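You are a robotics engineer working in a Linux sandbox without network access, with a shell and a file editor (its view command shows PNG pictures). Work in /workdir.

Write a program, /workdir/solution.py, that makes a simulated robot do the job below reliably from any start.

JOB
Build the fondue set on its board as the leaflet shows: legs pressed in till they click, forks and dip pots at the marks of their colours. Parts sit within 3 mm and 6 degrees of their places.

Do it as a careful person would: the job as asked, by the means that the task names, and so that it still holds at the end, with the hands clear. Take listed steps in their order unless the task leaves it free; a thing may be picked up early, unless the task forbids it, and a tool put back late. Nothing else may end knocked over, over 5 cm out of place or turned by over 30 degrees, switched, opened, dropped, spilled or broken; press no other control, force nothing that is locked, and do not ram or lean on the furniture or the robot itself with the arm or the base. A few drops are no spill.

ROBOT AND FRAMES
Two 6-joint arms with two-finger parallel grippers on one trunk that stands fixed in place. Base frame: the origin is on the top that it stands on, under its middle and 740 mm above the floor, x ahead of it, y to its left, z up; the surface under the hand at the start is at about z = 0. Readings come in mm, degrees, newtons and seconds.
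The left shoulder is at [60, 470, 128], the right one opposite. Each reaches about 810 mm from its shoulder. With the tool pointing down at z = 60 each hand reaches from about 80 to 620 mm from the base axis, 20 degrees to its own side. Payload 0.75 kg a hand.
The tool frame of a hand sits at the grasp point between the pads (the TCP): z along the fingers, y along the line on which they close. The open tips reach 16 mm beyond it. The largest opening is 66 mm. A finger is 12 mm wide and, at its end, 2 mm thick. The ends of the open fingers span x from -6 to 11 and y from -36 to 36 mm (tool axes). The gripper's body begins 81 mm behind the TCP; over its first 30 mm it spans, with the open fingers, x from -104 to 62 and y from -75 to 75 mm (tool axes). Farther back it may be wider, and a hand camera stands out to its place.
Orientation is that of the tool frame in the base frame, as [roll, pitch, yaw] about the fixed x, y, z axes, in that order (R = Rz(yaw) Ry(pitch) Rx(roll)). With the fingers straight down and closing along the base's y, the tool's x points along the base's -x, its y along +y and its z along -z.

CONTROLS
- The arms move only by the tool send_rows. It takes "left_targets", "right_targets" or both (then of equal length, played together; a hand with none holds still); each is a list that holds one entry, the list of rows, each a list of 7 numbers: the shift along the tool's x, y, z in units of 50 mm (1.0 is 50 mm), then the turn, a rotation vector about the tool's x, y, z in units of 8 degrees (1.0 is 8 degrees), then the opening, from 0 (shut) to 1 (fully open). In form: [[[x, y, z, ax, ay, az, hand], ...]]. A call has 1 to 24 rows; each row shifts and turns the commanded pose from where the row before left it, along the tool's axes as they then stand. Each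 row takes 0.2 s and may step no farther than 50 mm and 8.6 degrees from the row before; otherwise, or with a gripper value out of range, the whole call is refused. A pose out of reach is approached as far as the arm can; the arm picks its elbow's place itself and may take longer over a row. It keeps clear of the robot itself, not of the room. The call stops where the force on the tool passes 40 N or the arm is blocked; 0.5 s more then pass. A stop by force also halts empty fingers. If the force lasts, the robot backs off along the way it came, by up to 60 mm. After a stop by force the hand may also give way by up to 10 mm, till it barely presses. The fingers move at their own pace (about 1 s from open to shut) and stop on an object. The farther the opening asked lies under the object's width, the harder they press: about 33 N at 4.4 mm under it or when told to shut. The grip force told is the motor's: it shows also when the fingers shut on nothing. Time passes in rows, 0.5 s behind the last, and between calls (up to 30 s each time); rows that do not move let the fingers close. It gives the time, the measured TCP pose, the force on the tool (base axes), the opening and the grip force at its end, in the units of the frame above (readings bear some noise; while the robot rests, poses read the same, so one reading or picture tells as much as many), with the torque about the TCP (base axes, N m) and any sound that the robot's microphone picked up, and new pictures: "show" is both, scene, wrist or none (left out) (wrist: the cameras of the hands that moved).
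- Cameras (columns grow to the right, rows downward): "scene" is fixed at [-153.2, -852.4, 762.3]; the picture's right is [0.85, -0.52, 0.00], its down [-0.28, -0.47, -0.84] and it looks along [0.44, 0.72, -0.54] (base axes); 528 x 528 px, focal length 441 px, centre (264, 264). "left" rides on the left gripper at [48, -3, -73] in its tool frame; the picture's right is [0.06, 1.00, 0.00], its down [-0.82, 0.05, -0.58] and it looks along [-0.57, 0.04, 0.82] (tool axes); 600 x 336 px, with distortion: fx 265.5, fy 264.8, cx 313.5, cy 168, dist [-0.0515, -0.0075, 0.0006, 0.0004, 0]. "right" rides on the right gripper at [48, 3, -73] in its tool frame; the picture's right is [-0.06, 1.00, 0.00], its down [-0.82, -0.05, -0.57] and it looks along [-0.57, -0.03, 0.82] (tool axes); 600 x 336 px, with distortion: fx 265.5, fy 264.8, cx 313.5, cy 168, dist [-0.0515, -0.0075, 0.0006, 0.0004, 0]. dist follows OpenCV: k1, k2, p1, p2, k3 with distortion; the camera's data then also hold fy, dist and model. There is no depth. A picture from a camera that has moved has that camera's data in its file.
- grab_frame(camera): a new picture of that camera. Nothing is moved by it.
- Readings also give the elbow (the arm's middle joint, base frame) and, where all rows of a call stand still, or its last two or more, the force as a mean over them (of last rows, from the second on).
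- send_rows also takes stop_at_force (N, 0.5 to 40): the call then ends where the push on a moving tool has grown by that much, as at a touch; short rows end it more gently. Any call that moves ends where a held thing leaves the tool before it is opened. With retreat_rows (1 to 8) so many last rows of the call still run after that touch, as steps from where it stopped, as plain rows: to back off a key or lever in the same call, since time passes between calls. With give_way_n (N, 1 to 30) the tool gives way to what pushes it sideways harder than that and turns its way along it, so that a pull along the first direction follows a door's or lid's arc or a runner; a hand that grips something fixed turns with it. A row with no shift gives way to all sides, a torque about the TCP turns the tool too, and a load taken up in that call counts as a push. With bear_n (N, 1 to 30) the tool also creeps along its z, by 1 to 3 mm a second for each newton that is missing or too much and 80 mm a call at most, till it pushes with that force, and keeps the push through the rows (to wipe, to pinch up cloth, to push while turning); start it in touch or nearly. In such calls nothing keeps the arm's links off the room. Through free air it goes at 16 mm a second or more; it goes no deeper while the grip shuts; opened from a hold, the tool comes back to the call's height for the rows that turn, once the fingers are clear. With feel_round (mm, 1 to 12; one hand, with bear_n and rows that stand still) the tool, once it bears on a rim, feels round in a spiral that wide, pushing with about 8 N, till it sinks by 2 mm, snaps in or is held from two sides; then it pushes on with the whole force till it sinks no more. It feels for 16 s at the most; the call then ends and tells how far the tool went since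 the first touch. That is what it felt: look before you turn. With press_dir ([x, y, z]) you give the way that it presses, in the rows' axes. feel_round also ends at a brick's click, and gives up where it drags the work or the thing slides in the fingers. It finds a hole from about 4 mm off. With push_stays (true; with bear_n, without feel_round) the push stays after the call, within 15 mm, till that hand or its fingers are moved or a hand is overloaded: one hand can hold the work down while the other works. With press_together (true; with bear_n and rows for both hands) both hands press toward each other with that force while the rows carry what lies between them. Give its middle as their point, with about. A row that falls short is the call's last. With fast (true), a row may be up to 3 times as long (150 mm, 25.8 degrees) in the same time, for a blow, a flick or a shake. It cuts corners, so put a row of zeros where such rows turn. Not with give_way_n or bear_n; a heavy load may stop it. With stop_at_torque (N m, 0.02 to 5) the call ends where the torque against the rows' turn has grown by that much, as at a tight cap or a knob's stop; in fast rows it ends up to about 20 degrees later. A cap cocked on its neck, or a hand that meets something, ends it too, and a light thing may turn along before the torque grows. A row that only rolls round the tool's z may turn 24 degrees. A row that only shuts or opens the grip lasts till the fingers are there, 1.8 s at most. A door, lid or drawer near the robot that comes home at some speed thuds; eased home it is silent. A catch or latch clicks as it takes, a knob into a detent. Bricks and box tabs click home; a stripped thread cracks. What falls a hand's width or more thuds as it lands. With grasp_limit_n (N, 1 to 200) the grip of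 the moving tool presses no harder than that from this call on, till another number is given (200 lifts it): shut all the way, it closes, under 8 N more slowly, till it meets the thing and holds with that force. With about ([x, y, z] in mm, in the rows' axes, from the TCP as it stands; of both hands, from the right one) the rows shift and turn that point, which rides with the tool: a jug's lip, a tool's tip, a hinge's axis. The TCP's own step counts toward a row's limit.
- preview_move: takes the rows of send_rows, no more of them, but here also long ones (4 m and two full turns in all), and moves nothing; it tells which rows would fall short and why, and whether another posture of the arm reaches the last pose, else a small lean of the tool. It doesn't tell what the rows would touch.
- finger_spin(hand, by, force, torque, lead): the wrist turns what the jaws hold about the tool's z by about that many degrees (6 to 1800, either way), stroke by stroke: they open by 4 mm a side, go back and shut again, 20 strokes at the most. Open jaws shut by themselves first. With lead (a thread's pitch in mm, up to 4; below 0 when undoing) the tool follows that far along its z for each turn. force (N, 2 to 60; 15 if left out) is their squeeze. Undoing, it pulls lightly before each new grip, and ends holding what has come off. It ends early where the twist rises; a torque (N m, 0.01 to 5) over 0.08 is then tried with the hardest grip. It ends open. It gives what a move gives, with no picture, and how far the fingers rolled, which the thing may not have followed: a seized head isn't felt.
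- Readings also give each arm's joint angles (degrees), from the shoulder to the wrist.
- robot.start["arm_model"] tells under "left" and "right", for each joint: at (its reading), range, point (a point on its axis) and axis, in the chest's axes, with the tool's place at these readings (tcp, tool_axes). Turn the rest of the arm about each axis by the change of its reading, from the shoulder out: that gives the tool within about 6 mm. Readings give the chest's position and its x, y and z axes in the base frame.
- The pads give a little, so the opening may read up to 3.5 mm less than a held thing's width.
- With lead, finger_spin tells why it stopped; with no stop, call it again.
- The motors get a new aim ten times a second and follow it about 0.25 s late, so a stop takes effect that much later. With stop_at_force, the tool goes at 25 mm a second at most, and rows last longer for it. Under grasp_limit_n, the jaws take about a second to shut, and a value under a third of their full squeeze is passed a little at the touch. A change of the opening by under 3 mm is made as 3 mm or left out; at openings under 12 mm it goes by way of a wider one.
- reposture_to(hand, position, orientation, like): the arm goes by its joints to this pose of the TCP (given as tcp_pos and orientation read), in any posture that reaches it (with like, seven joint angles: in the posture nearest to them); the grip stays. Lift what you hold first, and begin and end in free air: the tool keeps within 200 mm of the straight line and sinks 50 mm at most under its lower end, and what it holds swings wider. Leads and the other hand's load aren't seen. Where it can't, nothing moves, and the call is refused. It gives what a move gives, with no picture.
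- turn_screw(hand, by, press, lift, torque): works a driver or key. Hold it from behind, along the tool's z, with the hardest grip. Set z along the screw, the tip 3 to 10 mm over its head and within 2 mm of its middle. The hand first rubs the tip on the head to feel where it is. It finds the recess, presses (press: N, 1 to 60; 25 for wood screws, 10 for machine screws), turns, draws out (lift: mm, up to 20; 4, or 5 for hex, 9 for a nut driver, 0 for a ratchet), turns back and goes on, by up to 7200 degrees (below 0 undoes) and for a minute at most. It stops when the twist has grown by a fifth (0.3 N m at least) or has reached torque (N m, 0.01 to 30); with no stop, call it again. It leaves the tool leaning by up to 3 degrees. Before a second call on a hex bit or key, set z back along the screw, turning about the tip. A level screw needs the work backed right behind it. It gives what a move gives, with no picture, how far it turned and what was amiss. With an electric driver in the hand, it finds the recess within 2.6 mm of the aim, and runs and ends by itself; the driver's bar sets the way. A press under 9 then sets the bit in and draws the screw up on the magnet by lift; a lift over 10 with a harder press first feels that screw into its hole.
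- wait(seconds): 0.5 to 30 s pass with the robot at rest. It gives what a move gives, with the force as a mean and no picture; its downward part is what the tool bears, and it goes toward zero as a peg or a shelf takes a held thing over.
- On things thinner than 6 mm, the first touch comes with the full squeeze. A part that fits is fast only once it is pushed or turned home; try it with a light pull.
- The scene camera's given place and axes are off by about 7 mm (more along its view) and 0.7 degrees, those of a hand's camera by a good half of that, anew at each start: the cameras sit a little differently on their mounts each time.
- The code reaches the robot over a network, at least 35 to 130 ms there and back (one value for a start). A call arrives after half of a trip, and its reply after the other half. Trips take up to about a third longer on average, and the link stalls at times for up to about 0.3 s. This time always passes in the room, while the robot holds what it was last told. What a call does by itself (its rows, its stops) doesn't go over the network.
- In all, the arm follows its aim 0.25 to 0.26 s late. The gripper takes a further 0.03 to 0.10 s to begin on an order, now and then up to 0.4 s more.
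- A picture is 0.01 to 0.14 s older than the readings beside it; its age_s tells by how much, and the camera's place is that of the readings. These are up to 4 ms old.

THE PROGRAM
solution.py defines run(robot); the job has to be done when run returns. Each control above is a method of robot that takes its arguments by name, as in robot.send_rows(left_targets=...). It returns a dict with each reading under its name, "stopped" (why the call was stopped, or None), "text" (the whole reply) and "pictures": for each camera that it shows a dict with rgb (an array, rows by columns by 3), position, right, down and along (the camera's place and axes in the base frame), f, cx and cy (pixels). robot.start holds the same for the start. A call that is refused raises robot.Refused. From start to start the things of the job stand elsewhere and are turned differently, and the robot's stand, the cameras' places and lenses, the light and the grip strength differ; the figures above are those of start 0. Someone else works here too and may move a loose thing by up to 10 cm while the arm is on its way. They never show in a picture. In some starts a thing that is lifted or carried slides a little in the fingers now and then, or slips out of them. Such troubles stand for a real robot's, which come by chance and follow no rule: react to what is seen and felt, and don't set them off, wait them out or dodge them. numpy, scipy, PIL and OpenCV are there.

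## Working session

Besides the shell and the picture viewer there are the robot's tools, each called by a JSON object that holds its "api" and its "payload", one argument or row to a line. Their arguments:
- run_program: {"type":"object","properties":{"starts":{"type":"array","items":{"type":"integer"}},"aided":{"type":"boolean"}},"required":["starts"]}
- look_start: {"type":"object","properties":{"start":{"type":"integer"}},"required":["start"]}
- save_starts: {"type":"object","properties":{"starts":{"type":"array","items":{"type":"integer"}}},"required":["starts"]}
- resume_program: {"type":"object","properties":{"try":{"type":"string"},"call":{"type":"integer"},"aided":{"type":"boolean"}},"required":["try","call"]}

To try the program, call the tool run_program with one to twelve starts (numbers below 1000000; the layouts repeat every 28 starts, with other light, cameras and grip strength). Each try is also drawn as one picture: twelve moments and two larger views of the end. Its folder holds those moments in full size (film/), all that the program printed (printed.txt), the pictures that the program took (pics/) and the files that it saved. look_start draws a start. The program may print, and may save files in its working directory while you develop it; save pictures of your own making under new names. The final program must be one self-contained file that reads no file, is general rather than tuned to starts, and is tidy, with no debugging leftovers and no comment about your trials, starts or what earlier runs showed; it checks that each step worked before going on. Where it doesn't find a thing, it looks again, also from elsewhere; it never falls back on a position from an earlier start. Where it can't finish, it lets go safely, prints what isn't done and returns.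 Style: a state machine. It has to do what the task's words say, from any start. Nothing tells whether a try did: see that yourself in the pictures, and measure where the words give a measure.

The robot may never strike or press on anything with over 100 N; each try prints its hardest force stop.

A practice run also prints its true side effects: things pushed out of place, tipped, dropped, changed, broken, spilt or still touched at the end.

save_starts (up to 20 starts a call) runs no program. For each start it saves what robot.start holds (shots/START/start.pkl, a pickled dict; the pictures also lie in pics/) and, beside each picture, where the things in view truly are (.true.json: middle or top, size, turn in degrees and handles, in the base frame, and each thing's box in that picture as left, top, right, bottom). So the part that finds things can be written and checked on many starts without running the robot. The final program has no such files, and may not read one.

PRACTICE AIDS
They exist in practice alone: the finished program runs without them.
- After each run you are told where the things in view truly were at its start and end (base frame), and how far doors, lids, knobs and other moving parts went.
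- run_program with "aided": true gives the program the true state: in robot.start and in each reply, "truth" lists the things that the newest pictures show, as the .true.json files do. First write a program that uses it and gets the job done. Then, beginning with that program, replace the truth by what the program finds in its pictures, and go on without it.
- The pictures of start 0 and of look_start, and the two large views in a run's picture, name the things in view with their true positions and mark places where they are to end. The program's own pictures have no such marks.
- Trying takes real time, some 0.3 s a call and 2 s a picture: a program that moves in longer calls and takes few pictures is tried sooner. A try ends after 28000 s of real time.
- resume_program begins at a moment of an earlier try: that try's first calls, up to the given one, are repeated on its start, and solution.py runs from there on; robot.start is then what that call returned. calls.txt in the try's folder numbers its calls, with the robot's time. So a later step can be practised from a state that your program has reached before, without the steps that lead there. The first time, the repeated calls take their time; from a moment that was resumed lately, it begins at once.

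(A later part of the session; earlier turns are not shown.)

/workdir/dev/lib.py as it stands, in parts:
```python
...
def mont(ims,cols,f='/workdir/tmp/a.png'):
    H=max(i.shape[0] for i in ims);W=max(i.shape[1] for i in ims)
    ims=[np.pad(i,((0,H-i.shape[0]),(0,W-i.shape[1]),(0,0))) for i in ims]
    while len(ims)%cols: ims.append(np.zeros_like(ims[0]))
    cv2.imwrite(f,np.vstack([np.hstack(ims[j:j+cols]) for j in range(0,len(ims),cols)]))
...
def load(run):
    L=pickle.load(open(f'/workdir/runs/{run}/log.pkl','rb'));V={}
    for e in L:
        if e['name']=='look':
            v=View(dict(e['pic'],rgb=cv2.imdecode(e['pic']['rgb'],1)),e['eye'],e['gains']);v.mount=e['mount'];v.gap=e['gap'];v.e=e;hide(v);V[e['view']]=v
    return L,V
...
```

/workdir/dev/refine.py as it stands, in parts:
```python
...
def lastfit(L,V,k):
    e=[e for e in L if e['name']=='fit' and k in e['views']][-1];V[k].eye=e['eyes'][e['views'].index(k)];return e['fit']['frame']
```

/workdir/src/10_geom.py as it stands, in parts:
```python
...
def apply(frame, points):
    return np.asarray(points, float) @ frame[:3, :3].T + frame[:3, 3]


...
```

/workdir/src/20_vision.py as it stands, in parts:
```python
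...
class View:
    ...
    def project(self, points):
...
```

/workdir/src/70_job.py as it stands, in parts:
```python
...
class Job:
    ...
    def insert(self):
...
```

```bash
cd /workdir && cat src/70_job.py; cat dev/trace.py dev/build.py dev/t.sh dev/show.py dev/lib.py dev/refine.py
```

```text
# ---------------------------------------------------------------- the job

SURVEY_ROUNDS = [[(75, 250, 0), (40, 300, 0), (5, 300, 0), (-30, 260, 0)],
                 [(-25, 380, 10), (5, 400, 0), (35, 400, -30), (65, 380, 25)],
                 [(80, 180, 10), (30, 180, 0), (-30, 180, -30), (-10, 400, 70)]]
FIRST_LOOKS = [(25, 260, 55), (50, 330, 25), (15, 300, 85), (0, 260, 80), (60, 380, 10)]
UNKNOWN_ROOM = [box(-400, 400, -900, 900, 0, 180), box(130, 400, -900, 900, 0, 300)]
MOST_TRIES = 8
# How a part may lie in the fingers, in the tool's axes: as it was gripped, and after it has slid.
GRIPPED = spread(0.3, 0.6, 0.3, 0.8, 0.3, 0.6)
UNMOVED = spread(0.05, 0.1, 0.05, 0.1, 0.05, 0.1)
SLID = spread(1.2, 0.4, 1.2, 2, 2.5, 1)
SLIDES = list(product((0, 1.5, 3, 5, 7.5, 10.5), (0, -3, 3, -7, 7)))    # mm down and degrees of swing


class State(Enum):
    CALIBRATE = auto()
    SURVEY = auto()
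    CHOOSE = auto()
    SEARCH = auto()
    PLAN = auto()
    APPROACH = auto()
    GRASP = auto()
    LIFT = auto()
    CARRY = auto()
    INSERT = auto()
    PRESS = auto()
    RELEASE = auto()
    VERIFY = auto()
    RECOVER = auto()
    FINISH = auto()


class Job:
    """The state machine. Each state is the method of its name and returns the next state."""

    def __init__(self, robot):
        self.robot = robot
        self.arms = [Arm(robot, "left"), Arm(robot, "right")]
        self.scene = Scene()
        self.views = []
        self.part = self.transfer = None
        self.held = None    # the part's frame in the tool's, while it is gripped

    def run(self, state=State.CALIBRATE):
        while state is not None:
            trace("state", None, state=state, job=self)  #D
            try:
                state = getattr(self, state.name.lower())()
            except (Halted, self.robot.Refused) as reason:
                print(f"Stopped in {state.name}: {reason}")
                trace("halt", None, reason=str(reason))  #D
                state = None if state is State.FINISH else State.RECOVER

    # ------------------------------------------------------------ helpers

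    @property
    def arm(self):
        return self.transfer.arm

    def travel(self, arm, goal):
        other, = (other for other in self.arms if other is not arm)
        loaded = self.held is not None and arm is self.arm
        solids = self.scene.obstacles(self.part if loaded else None) + other.solids
        load = apply(self.held, np.vstack([solid.surface() for solid in self.part.kind.solids])) if loaded else None
        corners = plan_path(arm, goal, max(arm.gap, arm.opening), solids, load)
        if corners is None:
            raise Halted("no free way")
        arm.sweep(corners)

    def park(self, arm):
        home = overlook(arm, -10, 230)
        if abs(arm.q - home).max() > 0.2:
            self.travel(arm, home)

    def observe(self):
        """Looks at the part where it should stand, and fits it in all pictures since the arm came."""
        part, view = self.part, self.arm.look()
        self.arm.correct(view, self.scene.solids())
        prior = SET_DOWN if part.handled else NEARBY
        alone = self.scene.fit(part, [view], part.frame, prior)
        self.views.append(view)
        guess = shifted(part.frame, (alone.frame - part.frame)[:3, 3] * (1, 1, 0))
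        return alone.good and self.scene.fit(part, self.views, guess, prior, windows=(6, 4, 2.5, 2))

    def observe_held(self, prior=UNMOVED):
        """Looks at the part between the fingers. Tells whether it is there, and notes how it lies."""
        arm, part = self.arm, self.part
        view = arm.look()
        part.frame = arm.tool @ self.held
        arm.correct(view, self.scene.solids())
        axes, pinch = np.kron(np.eye(2), arm.tool[:3, :3]), apply(arm.tool, (PAD_X, 0, part.kind.depth))
        expected, hinge = arm.tool @ self.held, arm.tool[:3, 0 if part.kind.pinch[0] else 1]
        sights = [(view, self.scene.mask(view, expected, part.kind, part), part.kind.edges)]

        def fitted(prior, down=0, swing=0):
            guess = nudged(pose(pinch), np.r_[-down * EZ, rad(swing) * hinge]) @ pose(-pinch) @ expected
            return fit_outline(sights, guess, axes @ prior @ axes.T, pinch, (4, 2.5, 2), floor_under(guess))
        fit = fitted(prior)
        slid = max(((fitted(SLID, *slide), slide) for slide in SLIDES),
                   key=lambda entry: entry[0].score - 0.25 * norm(entry[1]))[0]
        trace("held", arm, change=twist_between(self.held, inverse(arm.tool) @ fit.frame) * np.r_[1, 1, 1, 57.3, 57.3, 57.3], slid=twist_between(self.held, inverse(arm.tool) @ slid.frame) * np.r_[1, 1, 1, 57.3, 57.3, 57.3], scores=np.array([fit.score, slid.score, fit.share]), at=fit.frame[:3, 3], view=view)  #D
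        if slid.score > 1.1 * fit.score + 3:
            fit = slid
        trace("fit", None, part=part.name, views=[view], masks=[sights[0][1]], guess=expected, fit=fit)  #D
        if fit.good:
            part.frame, self.held = fit.frame, inverse(arm.tool) @ fit.frame
        return fit.good

    def look_at_handle(self, frame):
        """Fits the pot from farther up, since the fingers hide its handle from close by."""
        arm = self.arm
        arm.grip(FULL_GAP)
        for side in rad([0, 180, 90, 270]):
            target = apply(level(frame), polar(side, 70) + 45 * EZ)
            for q in viewpoints(arm, target, 260, self.scene.obstacles(), (0, -12, 12))[:1]:
                self.travel(arm, q)
                view = arm.look()
                arm.correct(view, self.scene.solids())
                fit = self.scene.fit(self.part, [view], frame, SET_DOWN)
                score, turned = handle_search([view], fit.frame if fit.good else frame)
                trace("handle", arm, score=score, turned=turned, view=view)  #D
                if fit.good and score > 0.8:
                    return self.scene.fit(self.part, [view], turned, STANDING, windows=(5, 4, 2.5, 2))
        return None

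    def holding(self):
        return abs(self.arm.gap - self.part.kind.width + 1.5) < 4

    def tool_for(self, height):
        """The tool's pose that has the held part so high above its goal."""
        return shifted(self.transfer.goal, height * EZ) @ inverse(self.held)

    # ------------------------------------------------------------ states

    def calibrate(self):
        for arm in sorted(self.arms, key=lambda arm: -abs(arm.q[0])):
            arm.retake_aim()
            arm.sweep([overlook(arm, -10, 230)])
        for arm in self.arms:
            arm.send([np.zeros(6)])
            calibration = Calibration(arm)
            for station in FIRST_LOOKS:
                arm.sweep([overlook(arm, *station)])
                if calibration.add() and len(calibration.sightings) > 1:
                    break
            if not calibration.sightings:
                print(f"The {arm.side} arm's camera didn't find the board.")
                return State.FINISH
            around = carried(ROBOT, arm.base @ inverse(arm.shoulder)) + BOARD + UNKNOWN_ROOM
            target = np.array([0, 90, 70] if arm.side == "left" else [0, -90, 20])
            candidates = [q for distance in (280, 340, 400)
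                          for q in viewpoints(arm, target, distance, around, (0, 12, -12, 25))]
            for q in sorted(most_varied(candidates, 6), key=lambda q: q[5]):
                arm.sweep(plan_path(arm, q, FULL_GAP, around) or [arm.q])
                calibration.add()
            self.views += calibration.finish()
            arm.sweep(plan_path(arm, overlook(arm, -10, 230), FULL_GAP, around) or [arm.q])
        left, right = (arm.base[:2, 3] for arm in self.arms)
        heading = np.arctan2(right[0] - left[0], left[1] - right[1])
        self.scene.surroundings = carried(ROBOT, upright(*(left + right) / 2, 0, heading) @ upright(-60, 0))
        return State.SURVEY

    def survey(self):
        for stations in SURVEY_ROUNDS:
            for arm in self.arms:
                for station in stations:
                    arm.sweep([overlook(arm, *station)])
                    self.views.append(arm.look())
                arm.sweep([overlook(arm, -10, 230)])
            if self.scene.find_all(self.views):
                break
        return State.CHOOSE

    def choose(self):
        self.part = next((part for part in self.scene.parts if not part.placed), None)
        return State.FINISH if self.part is None else State.PLAN

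    def search(self):
        part = self.part
        last, part.frame, views = part.frame, None, []
        if last is None:
            return State.FINISH
        arm = min(self.arms, key=lambda arm: norm(arm.base[:2, 3] - last[:2, 3]))
        self.park(self.arms[arm is self.arms[0]])
        for q in most_varied(viewpoints(arm, last[:3, 3], 330, self.scene.obstacles()), 3):
            self.travel(arm, q)
            views.append(arm.look())
            part.frame = self.scene.search(part, views, places_around(last[:2, 3], 140, 4), last[2, 3])
            if part.frame is not None:
                return State.PLAN
        return State.FINISH

    def plan(self):
        part = self.part
        part.tries += 1
        if part.tries > MOST_TRIES:
            return State.FINISH
        if part.frame is None:
            return State.SEARCH
        transfer = plan_transfer(self.arms, part, self.scene.obstacles(part))
        if transfer is None:
            print(f"No way to handle the {part.name}.")
            return State.FINISH
        self.transfer = transfer
        return State.APPROACH

    def approach(self):
        arm, part = self.arm, self.part
        other = self.arms[arm is self.arms[0]]
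        self.park(other)
        if part.kind is POT:
            fit = self.look_at_handle(part.frame)
            if not fit:
                return State.SEARCH
            part.frame = level(fit.frame, part.frame[2, 3])
            self.transfer = plan_transfer([arm, other], part, self.scene.obstacles(part)) or self.transfer
            if self.arm is not arm:
                return State.PLAN
        arm.grip(part.kind.opening)
        self.travel(arm, arm.joints_for(backed_off(part.frame @ self.transfer.grasp)))
        self.views = []
        return State.GRASP

    def grasp(self):
        arm, part, kind = self.arm, self.part, self.part.kind
        for distance in (34, 0):
            fit = self.observe()
            if not fit:
                return State.SEARCH
            moved = (fit.frame - part.frame)[:3, 3] * (1, 1, 0)
            part.frame = shifted(part.frame, moved)
            if norm(moved) > 8:
                return State.PLAN
            tool = fit.frame @ self.transfer.grasp
            arm.straight(backed_off(tool, distance), free=kind is not LEG_PIN or distance > 0)
        for _ in range(0 if kind is LEG_PIN else 3):
            miss = apply(inverse(tool) @ arm.tool, (PAD_X, 0, kind.depth)) - (PAD_X, 0, kind.depth)
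            trace("graspmiss", arm, miss=miss)  #D
            if (abs(miss) < (1.5, 1, 2)).all():
                break
            arm.run_up(tool, -14 * tool[:3, 2])
        arm.look()
        trace("gripping", arm, miss=apply(inverse(tool) @ arm.tool, (PAD_X, 0, kind.depth)) - (PAD_X, 0, kind.depth))  #D
        self.held, part.handled = inverse(arm.tool) @ fit.frame, True
        self.held[1, 3] -= apply(self.held @ self.transfer.grasp, (PAD_X, 0, kind.depth))[1]
        arm.grip(0)
        if kind is LEG_PIN:
            return State.PRESS
        return State.LIFT if self.holding() and self.observe_held(GRIPPED) else State.RECOVER

    def lift(self):
        arm, kind = self.arm, self.part.kind
        arm.straight(shifted(level(self.part.frame), (kind.sink + HOVER) * EZ) @ inverse(self.held))
        return State.CARRY if self.holding() and self.observe_held() else State.RECOVER

    def carry(self):
        self.travel(self.arm, self.arm.joints_for(self.tool_for(self.part.kind.sink + HOVER + 8)))
        return State.INSERT if self.holding() and self.observe_held() else State.RECOVER

    def insert(self):
        arm, kind = self.arm, self.part.kind
        arm.heard = []
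        for attempt in range(7):
            arm.run_up(self.tool_for(kind.sink + 8), 14 * EZ)
            if not self.observe_held():
                return State.RECOVER
            miss = twist_between(self.transfer.goal, self.part.frame)
            trace("aligned", arm, miss=miss * np.r_[1, 1, 1, 57.3, 57.3, 57.3])  #D
            if norm(miss[:2]) < 0.5 + 0.1 * attempt:
                break
        for height, step in [(kind.sink - 12, 4), (0, 8)] if kind.sink > 12 else [(0, 4)]:
            arm.straight(self.tool_for(height), step, free=False)
            self.observe_held()
            miss = twist_between(self.transfer.goal, self.part.frame)
            trace("lowered", arm, miss=miss * np.r_[1, 1, 1, 57.3, 57.3, 57.3])  #D
            if miss[2] > height + 3.3:
                self.part.tries += 1
                return State.INSERT if self.part.tries <= MOST_TRIES else State.FINISH
        return State.RELEASE

    def press(self):
        self.arm.press_down()
        return State.RELEASE

    def release(self):
        arm = self.arm
        self.part.frame, self.held = arm.tool @ self.held, None
        arm.grip(self.part.kind.opening)
        arm.straight(backed_off(arm.tool))
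        return State.VERIFY

    def verify(self):
        part, goal, view = self.part, self.transfer.goal, self.arm.look()
        self.arm.correct(view, self.scene.solids())
        fit = self.scene.fit(part, [view], goal, SET_DOWN)
        if not fit.good:
            return State.SEARCH
        if part.kind is POT:
            seen = self.look_at_handle(fit.frame)
            fit.frame = nudged(fit.frame, np.r_[np.zeros(5), wrap(yaw_of(seen.frame) - yaw_of(fit.frame)) if seen else 0])
        miss = twist_between(goal, fit.frame)
        trace("verify", None, part=part.name, miss=miss * np.r_[1, 1, 1, 57.3, 57.3, 57.3], heard=self.arm.heard)  #D
        seated = norm(miss[:2]) < 2.6 and abs(miss[2]) < 4 and norm(miss[3:]) < rad(5)
        part.frame = goal if seated else fit.frame
        part.placed = seated and self.transfer.final
        if part.kind in (LEG, LEG_PIN):
            part.kind = LEG_PIN if part.placed else LEG
            part.placed = part.placed and self.arm.clicked
        return State.CHOOSE

    def recover(self):
        return State.FINISH

    def finish(self):
        for part in self.scene.parts:
            if not part.placed:
                print(f"Not done: the {part.name} isn't in its place.")
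                break
        for arm in self.arms:
            self.park(arm)


def run(robot):
    Job(robot).run()


# ---- dev only
import pickle as _pk, time as _tm, base64 as _b64, copy as _cp
_LAST = [{}]; _LOG = []; _CALLS = [0]; _T = [0.0]; _VIEWS = {}; _TXT = open('trace.txt', 'w')
np.set_printoptions(precision=2, suppress=True, linewidth=250)
def _vid(v):
    if id(v) not in _VIEWS: _VIEWS[id(v)] = (len(_VIEWS), v)
    return _VIEWS[id(v)][0]
def _s(x):
    if isinstance(x, Fit): return f'[{x.frame[:3,3]} r{deg(turn_vector(x.frame[:3,:3]))} m{x.matched} s{x.share:.2f}]'
    if isinstance(x, np.ndarray) and x.shape == (4, 4): return f'[{x[:3,3]} r{deg(turn_vector(x[:3,:3]))}]'
    if isinstance(x, float): return f'{x:.2f}'
    return str(x)
def _snap(job):
    d = {k: v for k, v in vars(job).items() if k not in ('robot', 'arms', 'scene', 'views', 'part', 'transfer', 'view')}
    d['arms'] = [{k: v for k, v in vars(a).items() if k not in ('robot', 'reply', 'heard')} for a in job.arms]
    d['parts'] = [dict({k: v for k, v in vars(p).items() if k not in ('kind', 'seat', 'stored')}, pin=p.kind is LEG_PIN) for p in job.scene.parts]
    d['scene'] = {k: ([vars(s) for s in v[4 * (k == 'fixtures'):]] if k in ('fixtures', 'surroundings') else v) for k, v in vars(job.scene).items() if k != 'parts'}
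    if getattr(job, 'part', None): d['part'] = job.scene.parts.index(job.part)
    if getattr(job, 'transfer', None): d['transfer'] = dict(vars(job.transfer), arm=job.arms.index(job.transfer.arm))
    return _pk.dumps(d)
def _restore(job, blob):
    d = _pk.loads(blob)
    for a, e in zip(job.arms, d.pop('arms')): vars(a).update(e)
    for p, e in zip(job.scene.parts, d.pop('parts')):
        if e.pop('pin', 0): p.kind = LEG_PIN
        vars(p).update(e)
    sc = d.pop('scene'); sc['fixtures'] = list(BOARD) + [Solid(**s) for s in sc['fixtures']]; sc['surroundings'] = [Solid(**s) for s in sc['surroundings']]; vars(job.scene).update(sc)
    if 'part' in d: d['part'] = job.scene.parts[d['part']]
    if 'transfer' in d: d['transfer'] = Transfer(**dict(d['transfer'], arm=job.arms[d['transfer']['arm']]))
    vars(job).update(d)
def trace(name, arm, **k):
    e = dict(name=name, call=_CALLS[0], t=_T[0], side=arm and arm.side); txt = None
    if arm is not None: e.update(q=arm.q.copy(), aim=arm.aim.copy(), tool=arm.tool, gap=arm.gap, way=arm.way.copy(), drift=arm.drift.copy(), mount=arm.mount)
    if name == 'state':
        job = k.pop('job'); e['snap'] = _snap(job); k['state'] = k['state'].name; txt = f"===== {k['state']} {getattr(getattr(job, 'part', None), 'name', '')} cpu {_tm.process_time():.0f}"; e['part'] = getattr(getattr(job, 'part', None), 'name', '')
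    if name == 'send':
        r = arm.reply; extra = [l for l in r['text'].split('\n') if not l.startswith(('left', 'right', 'chest', 't:', 'stops so'))]; e['force'] = arm.reading('force'); e['torque'] = arm.reading('ft_torque'); e['gf'] = arm.reading('grasp_force'); e['text'] = extra
        txt = f"send {k} {r['stopped']} {extra} tcp {arm.tool[:3,3]} F {e['force']} gap {arm.gap}" if extra or r['stopped'] or k['options'] or norm(e['force']) > 25 else ''
    if name == 'follow': txt = f"  follow {arm.tool[:3,3]} dq {deg(k['at']-arm.q)} way {''.join('-+'[w] if m else '.' for w, m in zip(arm.way, k['moved']))} F {arm.reading('force')}"
    if name == 'look':
        v = k['view']; e['pic'] = dict(k.pop('pic')); e['gains'] = v.gains; e['truth'] = _LAST[0].get('truth'); txt = ''
        e['pic']['rgb'] = cv2.imencode('.png', e['pic']['rgb'])[1]
    if name == 'calib': txt = f"calib {k['x'][:3]} {deg(k['x'][3:11])} {k['x'][11:14]} {deg(k['x'][14:])} rms {np.sqrt(np.mean(k['res'][17:]**2)):.2f}"
    if name == 'correct': txt = f"correct v{_vid(k['view'])} m{k['fit'].matched} s{k['fit'].share:.2f} {twist_between(k['tool'], inverse(k['fit'].frame) @ k['tool']) * np.r_[1,1,1,57.3,57.3,57.3]} drift {deg(arm.drift)}"
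    if name == 'settled': txt = f"settled {k['miss'][:3]} {deg(k['miss'][3:])} tries {k['tries']}"
    if 'view' in k: e['eye'] = k['view'].eye; k['view'] = _vid(k['view'])
    if 'views' in k: e['eyes'] = [v.eye for v in k['views']]; k['views'] = [_vid(v) for v in k['views']]
    if 'masks' in k: e['masks'] = [np.packbits(m) for m in k.pop('masks')]
    if txt is None: txt = name + ' ' + ' '.join(f'{a}={_s(b)}' for a, b in k.items())
    if txt: _TXT.write(f"{_CALLS[0]} {_T[0]:.0f} {(e['side'] or ' ')[0]} {txt}\n"); _TXT.flush()
    e.update({a: (vars(b) if isinstance(b, Fit) else b) for a, b in k.items()}); _LOG.append(_cp.deepcopy(e))
class _Robot:
    def __init__(s, r): s.r = r; s.start = r.start; s.Refused = r.Refused
    def __getattr__(s, n):
        def f(**k):
            _CALLS[0] += 1; r = getattr(s.r, n)(**k); _T[0] = r.get('t', _T[0]); _LAST[0] = r; return r
        return f
_run = run
def run(robot):
    try:
        r = _Robot(robot)
        if 'RESUME' in globals():
            job = Job.__new__(Job); st = dict(robot.start); r.start = dict(st, pictures=RESUME[3]); Job.__init__(job, r); _restore(job, _b64.b64decode(RESUME[1])); _CALLS[0] = RESUME[2]
            if 'experiment' in globals(): experiment(job)
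            else: job.run(State[RESUME[0]])
        elif 'experiment' in globals(): experiment(Job(r))
        else: _run(r)
    except Exception:
        import traceback; _TXT.write(traceback.format_exc()); print(traceback.format_exc()[-900:])
    finally:
        _pk.dump(_LOG, open('log.pkl', 'wb')); _TXT.flush()
"""build.py final | dev [extra.py] [resume RUNDIR CALL [STATE]]"""
import sys,glob,re,pickle,base64
src=''.join(open(f).read() for f in sorted(glob.glob('/workdir/src/*.py')));a=sys.argv[1:]
if a[0]=='final': src=''.join(l for l in src.splitlines(True) if not l.rstrip().endswith('#D'))
else:
    src+=open('/workdir/dev/trace.py').read()
    for x in a[1:]:
        if x.endswith('.py'): src+='\n'+open(x).read()
    if 'resume' in a:
        i=a.index('resume');L=pickle.load(open(a[i+1]+'/log.pkl','rb'));c=int(a[i+2])
        es=[e for e in L if e['name']=='state' and e['call']==c and (len(a)<=i+3 or e['state']==a[i+3])];e=es[0]
        pic={s:dict(position=[0,0,0],right=[1,0,0],down=[0,1,0],along=[0,0,1]) for s in ('left','right')}
        src+=f"\nRESUME=({e['state']!r},{base64.b64encode(e['snap']).decode()!r},{c},{pic})\n";print('resume at',e['state'],e['part'],c)
compile(src,'solution.py','exec');open('/workdir/solution.py','w').write(src);print(len(src.splitlines()),'lines')
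#!/bin/bash
# t.sh RUN [from-pattern] : condensed trace
sed -n "/${2:-CHOOSE}/,\$p" /workdir/runs/$1/trace.txt | grep -v " fit part\|correct v\| path \|cand part\|retake\|===== [CGLIRV]" | sed 's/  */ /g; s/\[ /[/g; s/ \]/]/g' | cut -c1-${W:-200}
"""show.py RUN cols scale box view ids...: the last fit on each view"""
import sys;sys.path.insert(0,'/workdir/dev')
from lib import *
run=sys.argv[1];cols=int(sys.argv[2]);sc=float(sys.argv[3]);bx=int(sys.argv[4]);L,V=load(run);K={p.name:p.kind for p in parts_in_order()};ims=[]
for a in sys.argv[5:]:
    k=int(a);v=V[k];F=[e for e in L if e['name']=='fit' and k in e['views']]
    if not F: ims.append(draw(v,[(BOARD_EDGES+BRIDGE_EDGES,pose())],sc,None,k));continue
    e=F[-1];i=e['views'].index(k);v.eye=e['eyes'][i];m=np.unpackbits(e['masks'][i]).reshape(v.hidden.shape)
    v.rgb=255*(np.clip(v.rgb,0,255)/255)**.75
    ims.append(draw(v,[(K[e['part']].edges,e['fit']['frame'])],sc,bx or None,f"{k} {e['part']} m{e['fit']['matched']} s{e['fit']['share']:.2f}",m&~v.hidden))
if os.path.exists('/workdir/tmp/a.png'): os.remove('/workdir/tmp/a.png')
mont(ims,cols)
import glob,pickle,sys,os
for f in sorted(glob.glob('/workdir/src/*.py')):
    if os.environ.get('UPTO') and os.path.basename(f)[:2]>os.environ['UPTO']: continue
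    exec(compile(open(f).read(),f,'exec'),globals())
np.set_printoptions(precision=2,suppress=True,linewidth=200)
PIC=dict(f=265.5,fy=264.8,cx=313.5,cy=168.,dist=np.array([-0.0515,-0.0075,0.0006,0.0004,0]))
def v6():
    V=pickle.load(open('/workdir/tmp/v6.pkl','rb'));out={};g=np.ones(3)
    for i,e in V.items():
        v=View(dict(PIC,rgb=e['rgb']),pose(e['t']-[0,0,1.5],e['R'].T),g);g=v.gains;v.mount=pose(e['mp'],e['mR'].T);v.gap=e['gap'];v.fit=e['fit'];out[i]=v
    return out
def mont(ims,cols,f='/workdir/tmp/a.png'):
    H=max(i.shape[0] for i in ims);W=max(i.shape[1] for i in ims)
    ims=[np.pad(i,((0,H-i.shape[0]),(0,W-i.shape[1]),(0,0))) for i in ims]
    while len(ims)%cols: ims.append(np.zeros_like(ims[0]))
    cv2.imwrite(f,np.vstack([np.hstack(ims[j:j+cols]) for j in range(0,len(ims),cols)]))
def draw(v,items,sc=2,box=None,label='',mask=None):
    """items: [(edges,frame)]; box: half size in px around the first item"""
    im=np.clip(v.rgb,0,255).astype(np.uint8)[...,::-1].copy()
    if mask is not None: im[mask>0]=im[mask>0]*.6+np.array([60,0,60])
    im=cv2.resize(im,None,fx=sc,fy=sc,interpolation=cv2.INTER_CUBIC);c=None
    for edges,fr in items:
        P=[e.trace(apply(inverse(fr),v.eye[:3,3]))[0] for e in edges] if not isinstance(edges,np.ndarray) else [edges]
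        U=(v.project(apply(fr,np.vstack(P)))+.5)*sc-.5
        if c is None: c=(U.min(0)+U.max(0))/2
        for u in U: cv2.circle(im,tuple(int(round(x)) for x in u),1,(0,255,0),-1)
    if box: im=cv2.getRectSubPix(im,(int(2*box*sc),int(2*box*sc)),(float(np.clip(c[0],0,599*sc)),float(np.clip(c[1],0,335*sc))))
    im=im[::-1,::-1].copy();cv2.putText(im,str(label),(4,14),0,.45,(0,255,255),1);return im
def hide(v):
    T=v.eye@inverse(v.mount);v.hidden=v.cover([apply(T,h) for h in finger_hulls(v.gap)],3)
def trace(*a,**k): pass
def load(run):
    L=pickle.load(open(f'/workdir/runs/{run}/log.pkl','rb'));V={}
    for e in L:
        if e['name']=='look':
            v=View(dict(e['pic'],rgb=cv2.imdecode(e['pic']['rgb'],1)),e['eye'],e['gains']);v.mount=e['mount'];v.gap=e['gap'];v.e=e;hide(v);V[e['view']]=v
    return L,V
def campose(p): return pose(p['position'],Rotation.from_matrix(np.column_stack([p[k] for k in ('right','down','along')])).as_matrix())
from lib import *
def refine(make,p0,sig,groups,wins=(4,3,2.5,2,2)):
    """groups: [(views, frame, prior sigmas(6), floor)]; returns params, frames"""
    p=np.array(p0,float);tw=np.zeros((len(groups),6));n=len(p)
    for w in wins:
        obs=[]
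        for g,(vs,fr,ps,fl) in enumerate(groups):
            F=nudged(fr,tw[g])
            for v in vs:
                for k,e in enumerate(make(p)):
                    eye=apply(inverse(F),v.eye[:3,3]);P=e.trace(eye)[0]
                    if not len(P): continue
                    pts,nor,fo,hit=find_edges(v,getattr(v,'mask',v.hidden),[e],F,w,fl)
                    if hit.sum(): obs.append((g,v,k,eye,np.array([np.argmin(norm(P-q,axis=1)) for q in pts[hit]]),nor[hit],fo[hit],len(pts),len(P)))
        def parts(x):
            E=make(x[:n]);out=[]
            for g,v,k,eye,idx,nor,fo,_,cnt in obs:
                P=E[k].trace(eye)[0]
                if len(P)!=cnt: P=make(p)[k].trace(eye)[0]
                out.append(((v.project(apply(nudged(groups[g][1],x[n+6*g:n+6*g+6]),P[idx]))-fo)*nor).sum(1))
            return out
        def res(x): return np.concatenate(parts(x)+[(x[:n]-p0)/sig]+[x[n+6*g:n+6*g+6]/np.r_[gr[2][:3],rad(gr[2][3:])] for g,gr in enumerate(groups)])
        x=least_squares(res,np.r_[p,tw.ravel()],loss='soft_l1',f_scale=.6,max_nfev=12).x;R=parts(x);p=x[:n];tw=x[n:].reshape(-1,6)
    for k in range(len(make(p))):
        r=[a for a,o in zip(R,obs) if o[2]==k];tot=sum(o[7] for o in obs if o[2]==k)
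        if r: r=np.concatenate(r);print(' edge',k,'n',tot,'matched %.2f'%((abs(r)<1.2).sum()/tot),'rms %.2f'%r.std())
    print(p.round(2));return p,[nudged(g[1],t) for g,t in zip(groups,tw)]
def lastfit(L,V,k):
    e=[e for e in L if e['name']=='fit' and k in e['views']][-1];V[k].eye=e['eyes'][e['views'].index(k)];return e['fit']['frame']
```

```bash
cd /workdir && ls runs/017_start0 runs/017_start0/film; W=220 bash dev/t.sh 017_start0 "PLAN purple fork" | sed 's/held change=\[[^]]*\]/held/; s/ at=.*view/ v/' | head -70
```

```text
runs/017_start0:
calls.txt
film
film.png
log.pkl
pics
printed.txt
solution.py
trace.txt

runs/017_start0/film:
00_486s.png
01_512s.png
02_541s.png
03_541s.png
04_570s.png
05_600s.png
06_633s.png
07_667s.png
08_706s.png
09_706s.png
10_745s.png
11_755s.png
396 672 ===== PLAN purple fork cpu 6
396 672 l plan part=purple fork cost=0.27 style=(1, 5) angle=0 steps=14 goal=[50. 135. 28.] final=True
396 672 ===== APPROACH purple fork cpu 6
397 677 r follow [-41.22 -565.47 299.79] dq [-0.18 0.32 -0.36 0.05 0.08 -0.1] way --+++- F [6.8 0.1 2.5]
399 684 l follow [-22.95 564.23 216.68] dq [-0.23 -0.38 0.74 1.27 0.31 -0.8] way ++++-- F [1.5 -1.4 5.]
401 686 l follow [-26.32 566.58 194.85] dq [-0.28 -0.4 0.51 0.89 0.06 -0.26] way ++++-- F [0.8 -0.2 4.5]
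403 688 l follow [-29. 570.18 159.31] dq [-0.14 -0.49 0.4 0.36 -0.15 -0.93] way ++++-+ F [1.3 -0.1 4.7]
403 688 l graspmiss miss=[0.35 -1.6 0.42]
404 690 l follow [-30. 570.05 160.12] dq [-0.06 -0.08 0.15 0.14 -0.03 -0.03] way ++++-- F [0. -0.2 3.3]
404 690 l graspmiss miss=[0.04 -0.66 -0.36]
405 690 l gripping miss=[0.88 -0.52 -0.34]
407 692 l held slid=[0.97 -0.67 -0.16 0.36 0.54 -0.02] scores=[19.35 19.89 1.] v=33
408 697 l follow [-29.49 573.35 278.55] dq [-0.89 -0.06 0.59 0.01 0.15 -0.6] way -+-+++ F [-7.1 -4.1 -8.]
409 697 l held slid=[1.21 0.74 -0.08 -0.3 0.57 -0.] scores=[18.01 20.41 0.95] v=34
411 706 l follow [46.56 137.85 290.84] dq [0.07 0.91 -0.36 -0.18 -0.45 0.31] way --+--+ F [12.1 -11.7 8.8]
412 706 l held slid=[2.59 -0.07 0.61 0.05 1.47 -0.01] scores=[18.16 21.91 0.95] v=35
413 709 l follow [48.13 136.08 273.84] dq [0.17 0.34 -0.14 -0.31 -0.38 0.21] way .-+--+ F [12.7 -10.8 8.1]
414 709 l held slid=[2.54 -0.1 0.58 0.08 1.44 -0.01] scores=[18.25 21.99 0.95] v=36
414 709 l aligned miss=[-1.66 1.96 111.79 0.29 -0.07 0.16]
415 712 l follow [47.74 133.93 273.69] dq [0.32 0.39 -0.25 -0.09 0.05 -0.18] way +-+--+ F [12.2 -10.7 7.5]
416 712 l held slid=[1.89 0. 0.35 0.03 1.03 -0.01] scores=[18.46 20.94 0.95] v=37
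416 712 l aligned miss=[-2.04 -0.85 111.51 -0.04 -0.19 -0.46]
417 714 l follow [48.77 133.65 271.71] dq [0.16 0.05 -0.15 0.11 0.02 0.61] way +-+.-- F [12.1 -12.3 8.1]
418 714 l held slid=[2.6 -0.03 0.63 0.06 1.48 -0.01] scores=[18.56 21.97 0.95] v=38
418 714 l aligned miss=[-1.74 -1.43 109.71 -0.1 0.19 0.45]
419 717 l follow [50.03 134.53 272.65] dq [0.09 -0.06 0.19 -0.15 -0.2 -0.18] way +-+.-+ F [11.6 -11.1 7.5]
420 717 l held slid=[2.58 -0.01 0.65 0.05 1.47 -0.01] scores=[18.61 21.92 0.95] v=39
420 717 l aligned miss=[0.03 0.35 110.48 0.17 -0.09 -0.24]
421 720 l follow [50.16 134.63 251.39] dq [0.06 -0.02 -0.09 -0.15 0.05 -0.06] way .-+--. F [11.8 -11.4 6.6]
422 720 l held slid=[0.68 0.3 -0.22 -0.1 0.22 -0.01] scores=[18.27 20.82 0.9] v=40
422 720 l lowered miss=[-0.12 0.38 89.31 0.19 -0.02 -0.14]
423 724 l follow [49.88 134.53 164.81] dq [0.03 0.3 0.09 0.01 -0.12 -0.33] way .++--+ F [0.9 -2. 4.7]
424 724 l held slid=[1.07 -0.4 0.48 0.17 0.71 -0.] scores=[10.62 11.77 0.52] v=41
424 724 l lowered miss=[-0.12 -0.55 2.83 -0.17 -0.2 -0.36]
426 728 l follow [46.57 138.27 219.84] dq [0.21 0.3 -0.05 -0.06 0.27 -0.25] way +--.+. F [1. -0.5 -7.]
427 728 verify part=purple fork miss=[1.27 0.78 1.7 0.22 -0.61 -0.] heard=[]
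427 728 ===== PLAN white fork cpu 9
427 728 l plan part=white fork cost=0.32 style=(1, 5) angle=330 steps=17 goal=[0. 135. 28.] final=True
427 728 ===== APPROACH white fork cpu 9
429 736 l follow [-61.12 515.22 212.27] dq [-1.54 -1.13 0.35 0.71 0.4 -1.41] way +-++-- F [7.5 2.1 4.9]
431 738 l follow [-63.28 518.13 195.47] dq [-1.81 -0.58 0.4 0.49 -0.12 -0.62] way --++-- F [6.9 3.3 4.1]
433 740 l follow [-63.07 518.49 162.04] dq [-0.91 -0.25 0.19 0.1 -0.12 0.03] way -+++-- F [-0.1 -1.6 4.9]
433 740 l graspmiss miss=[-2.97 1.38 0.3]
434 742 l follow [-61.01 515.98 161.78] dq [-0.17 -0.29 0.16 0.13 0.15 0.03] way +++.-. F [0.1 -0.4 5.3]
434 742 l graspmiss miss=[-0.85 -1.1 0.38]
435 745 l follow [-61.92 515.1 162.04] dq [0.09 -0.09 0.06 -0.02 -0.04 0.23] way +++.-. F [-0.7 0. 4.6]
435 745 l graspmiss miss=[0.13 -0.34 0.03]
436 745 l gripping miss=[0.93 -0.2 -0.06]
438 747 l held slid=[-9.79 1.26 7.22 -0.44 -4.25 0.] scores=[9.26 14.72 0.45] v=46
438 747 ===== FINISH white fork cpu 9
 [216.27 48.6 -0.11]]
440 755 l follow [-46.81 467.95 301.87] dq [-1.36 0.61 -0.08 0.91 -0.21 -1.5] way --+--+ F [3.3 1.5 4.6]
```

```bash
cd /workdir && export OMP_NUM_THREADS=1 OPENBLAS_NUM_THREADS=1; python3 dev/show.py 017_start0 3 0.9 0 30 31 32 33 34 35 43 44 45 46 41 42
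```

```text
(no output)
```

View /workdir/tmp/a.png

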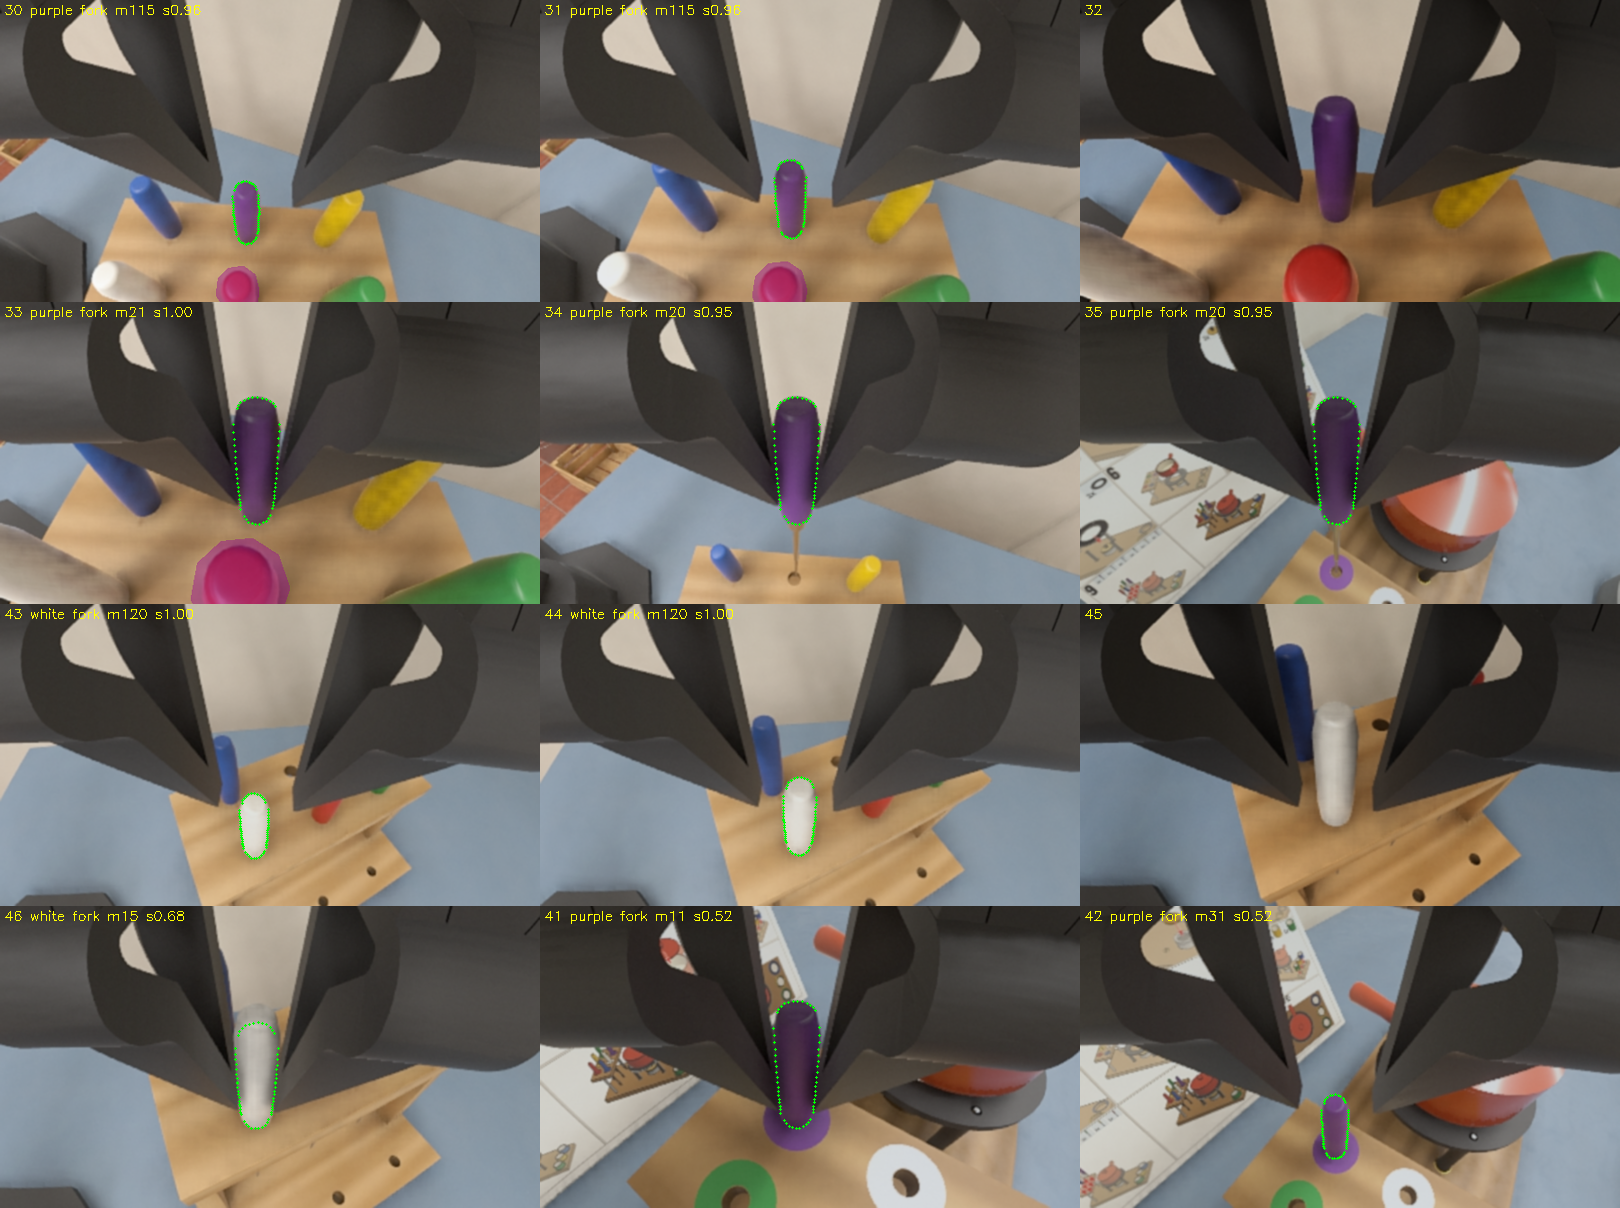

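View /workdir/runs/017_start0/film.png

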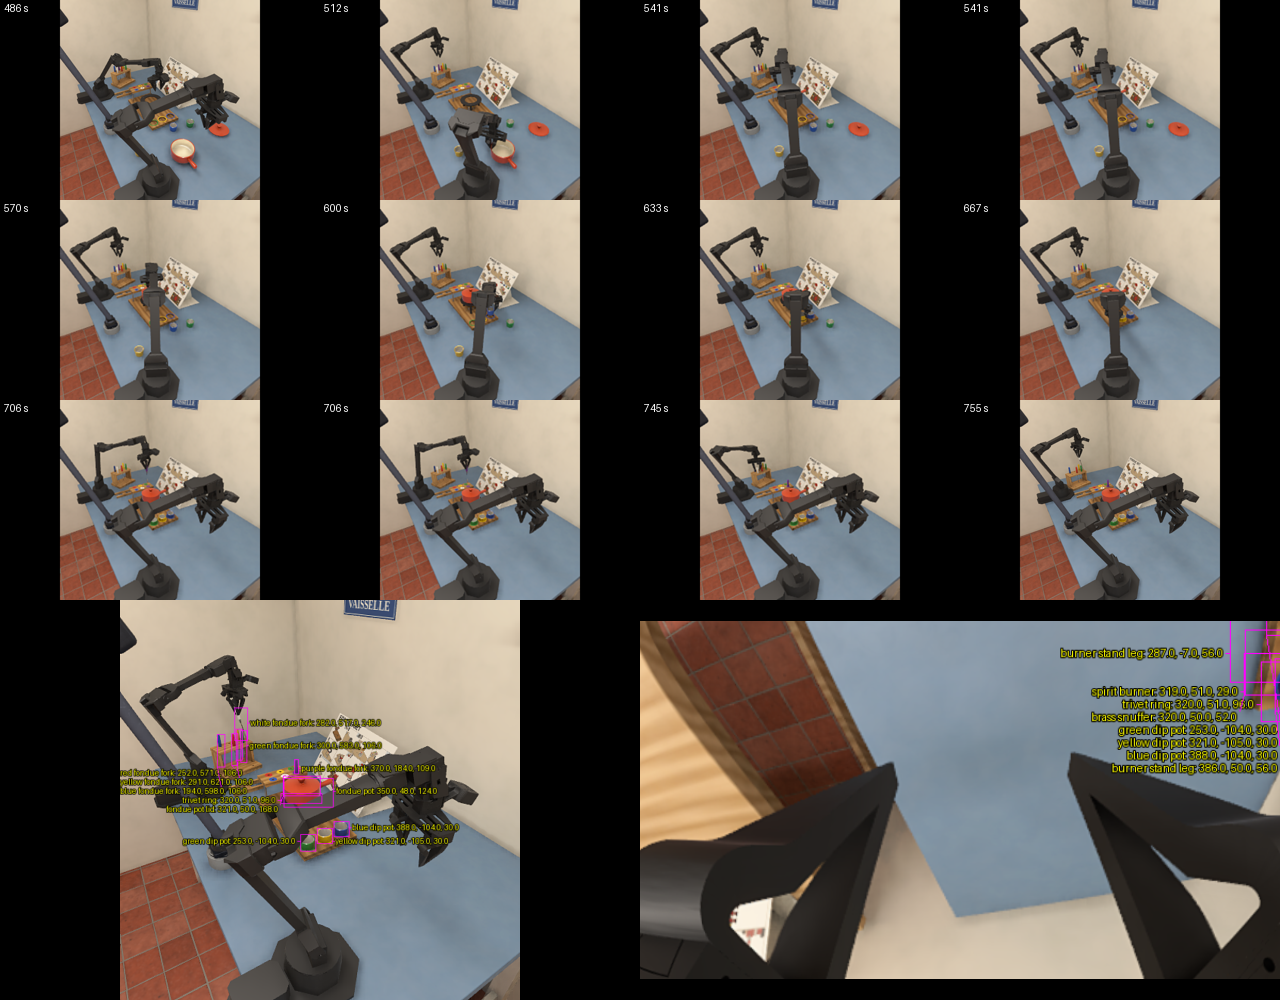

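```bash
cd /workdir && export OMP_NUM_THREADS=1 OPENBLAS_NUM_THREADS=1; cat > tmp/f1.py <<'E'
import sys;sys.path.insert(0,'/workdir/dev')
from lib import *
L,V=load('017_start0');ims=[]
for k in (34,35,36,38,39,40):
    fr=lastfit(L,V,k);v=V[k]
    c=v.project(apply(fr,[0,0,25]))
    im=np.clip(v.rgb,0,255).astype(np.uint8)[...,::-1]
    raw=cv2.imdecode(v.e['pic']['rgb'],1)[...,::-1]
    sc=7;x0,y0=int(c[0])-20,max(int(c[1])-35,0)
    im=cv2.resize(np.ascontiguousarray(raw[y0:y0+80,x0:x0+40]),None,fx=sc,fy=sc,interpolation=cv2.INTER_CUBIC)
    for z in range(0,101,20):
        u=(v.project(apply(fr,[0,0,z]))-(x0,y0)+.5)*sc
        cv2.circle(im,(int(u[0])+40,int(u[1])),2,(0,255,0),-1)
    ims.append(im[::-1,::-1].copy())
os.remove('tmp/a.png');mont(ims,6)
E
python3 tmp/f1.py
```

```text
Traceback (most recent call last):
  File "/workdir/tmp/f1.py", line 5, in <module>
    fr=lastfit(L,V,k);v=V[k]
       ^^^^^^^
NameError: name 'lastfit' is not defined
```

View /workdir/tmp/a.png

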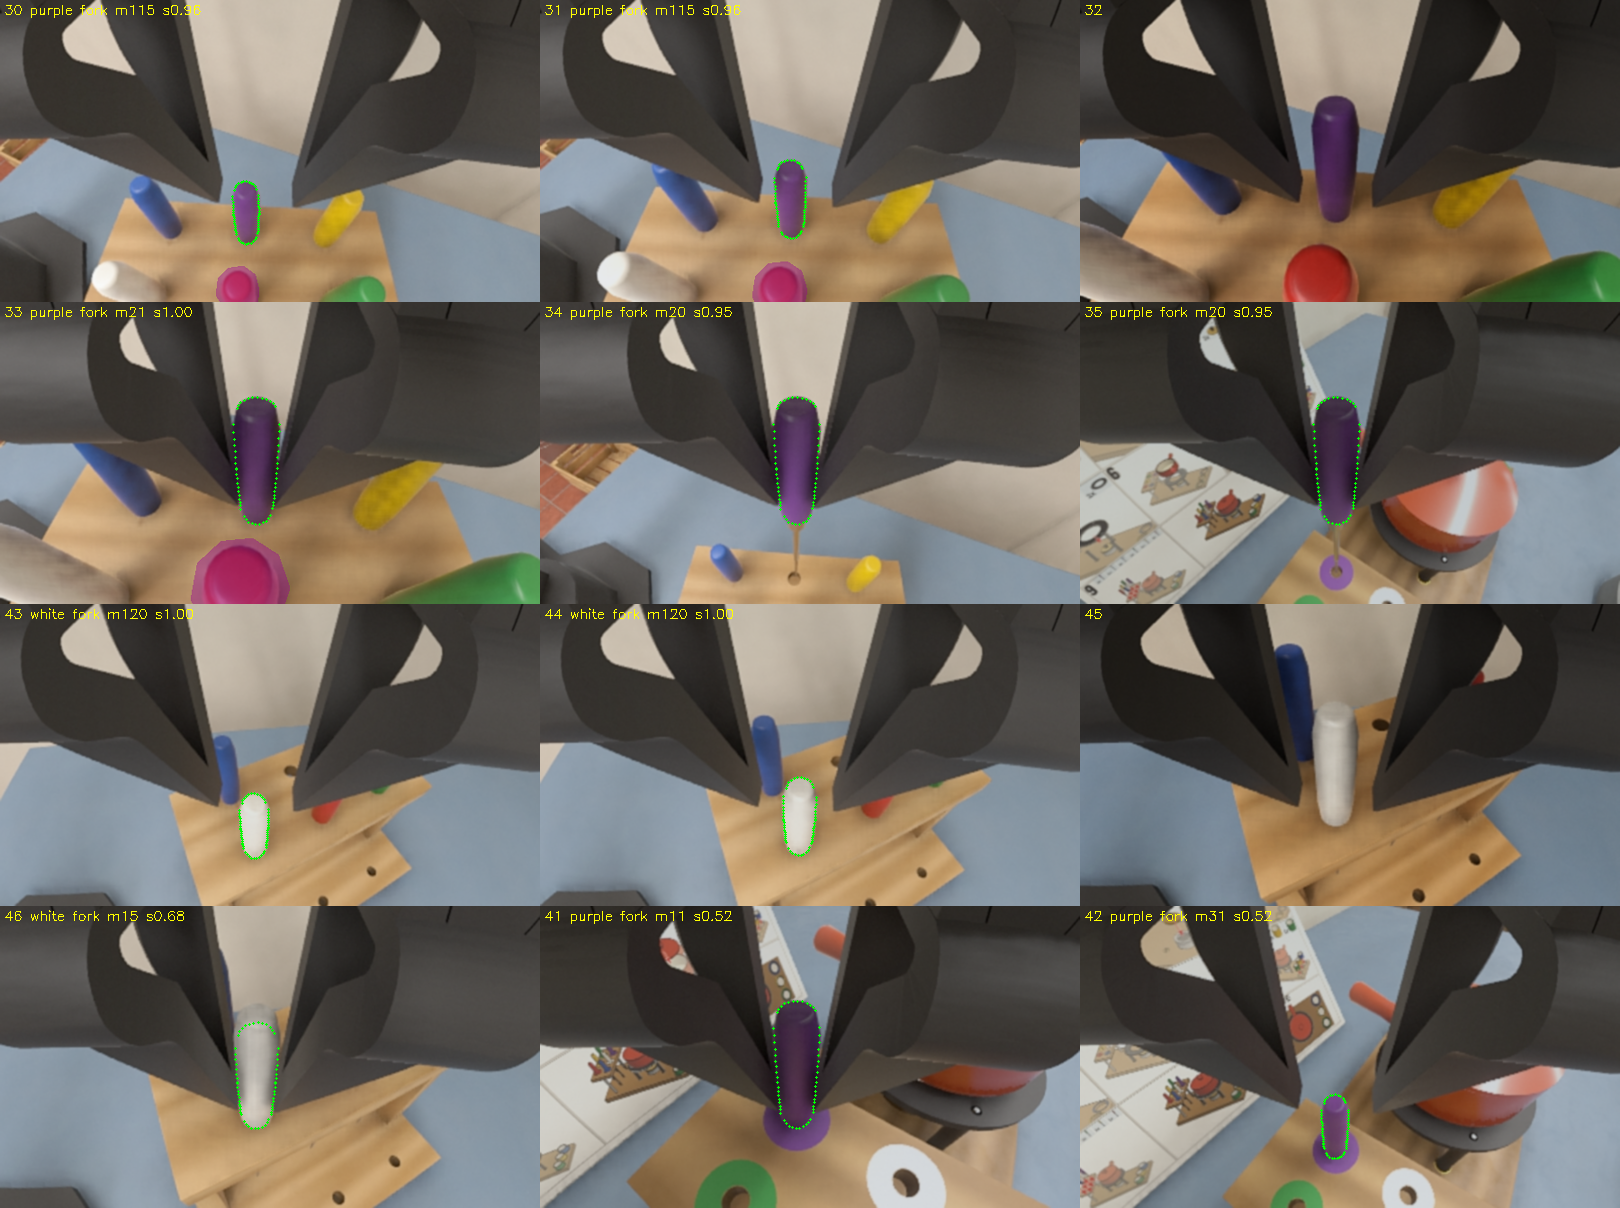

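```bash
cd /workdir && export OMP_NUM_THREADS=1 OPENBLAS_NUM_THREADS=1; rm -f tmp/a.png; sed -i 's/from lib import/from refine import/; s/os.remove(.tmp.a.png.);//' tmp/f1.py; python3 tmp/f1.py && ls -la tmp/a.png
```

```text
-rw-r--r-- 1 agent agent 705436 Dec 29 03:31 tmp/a.png
```

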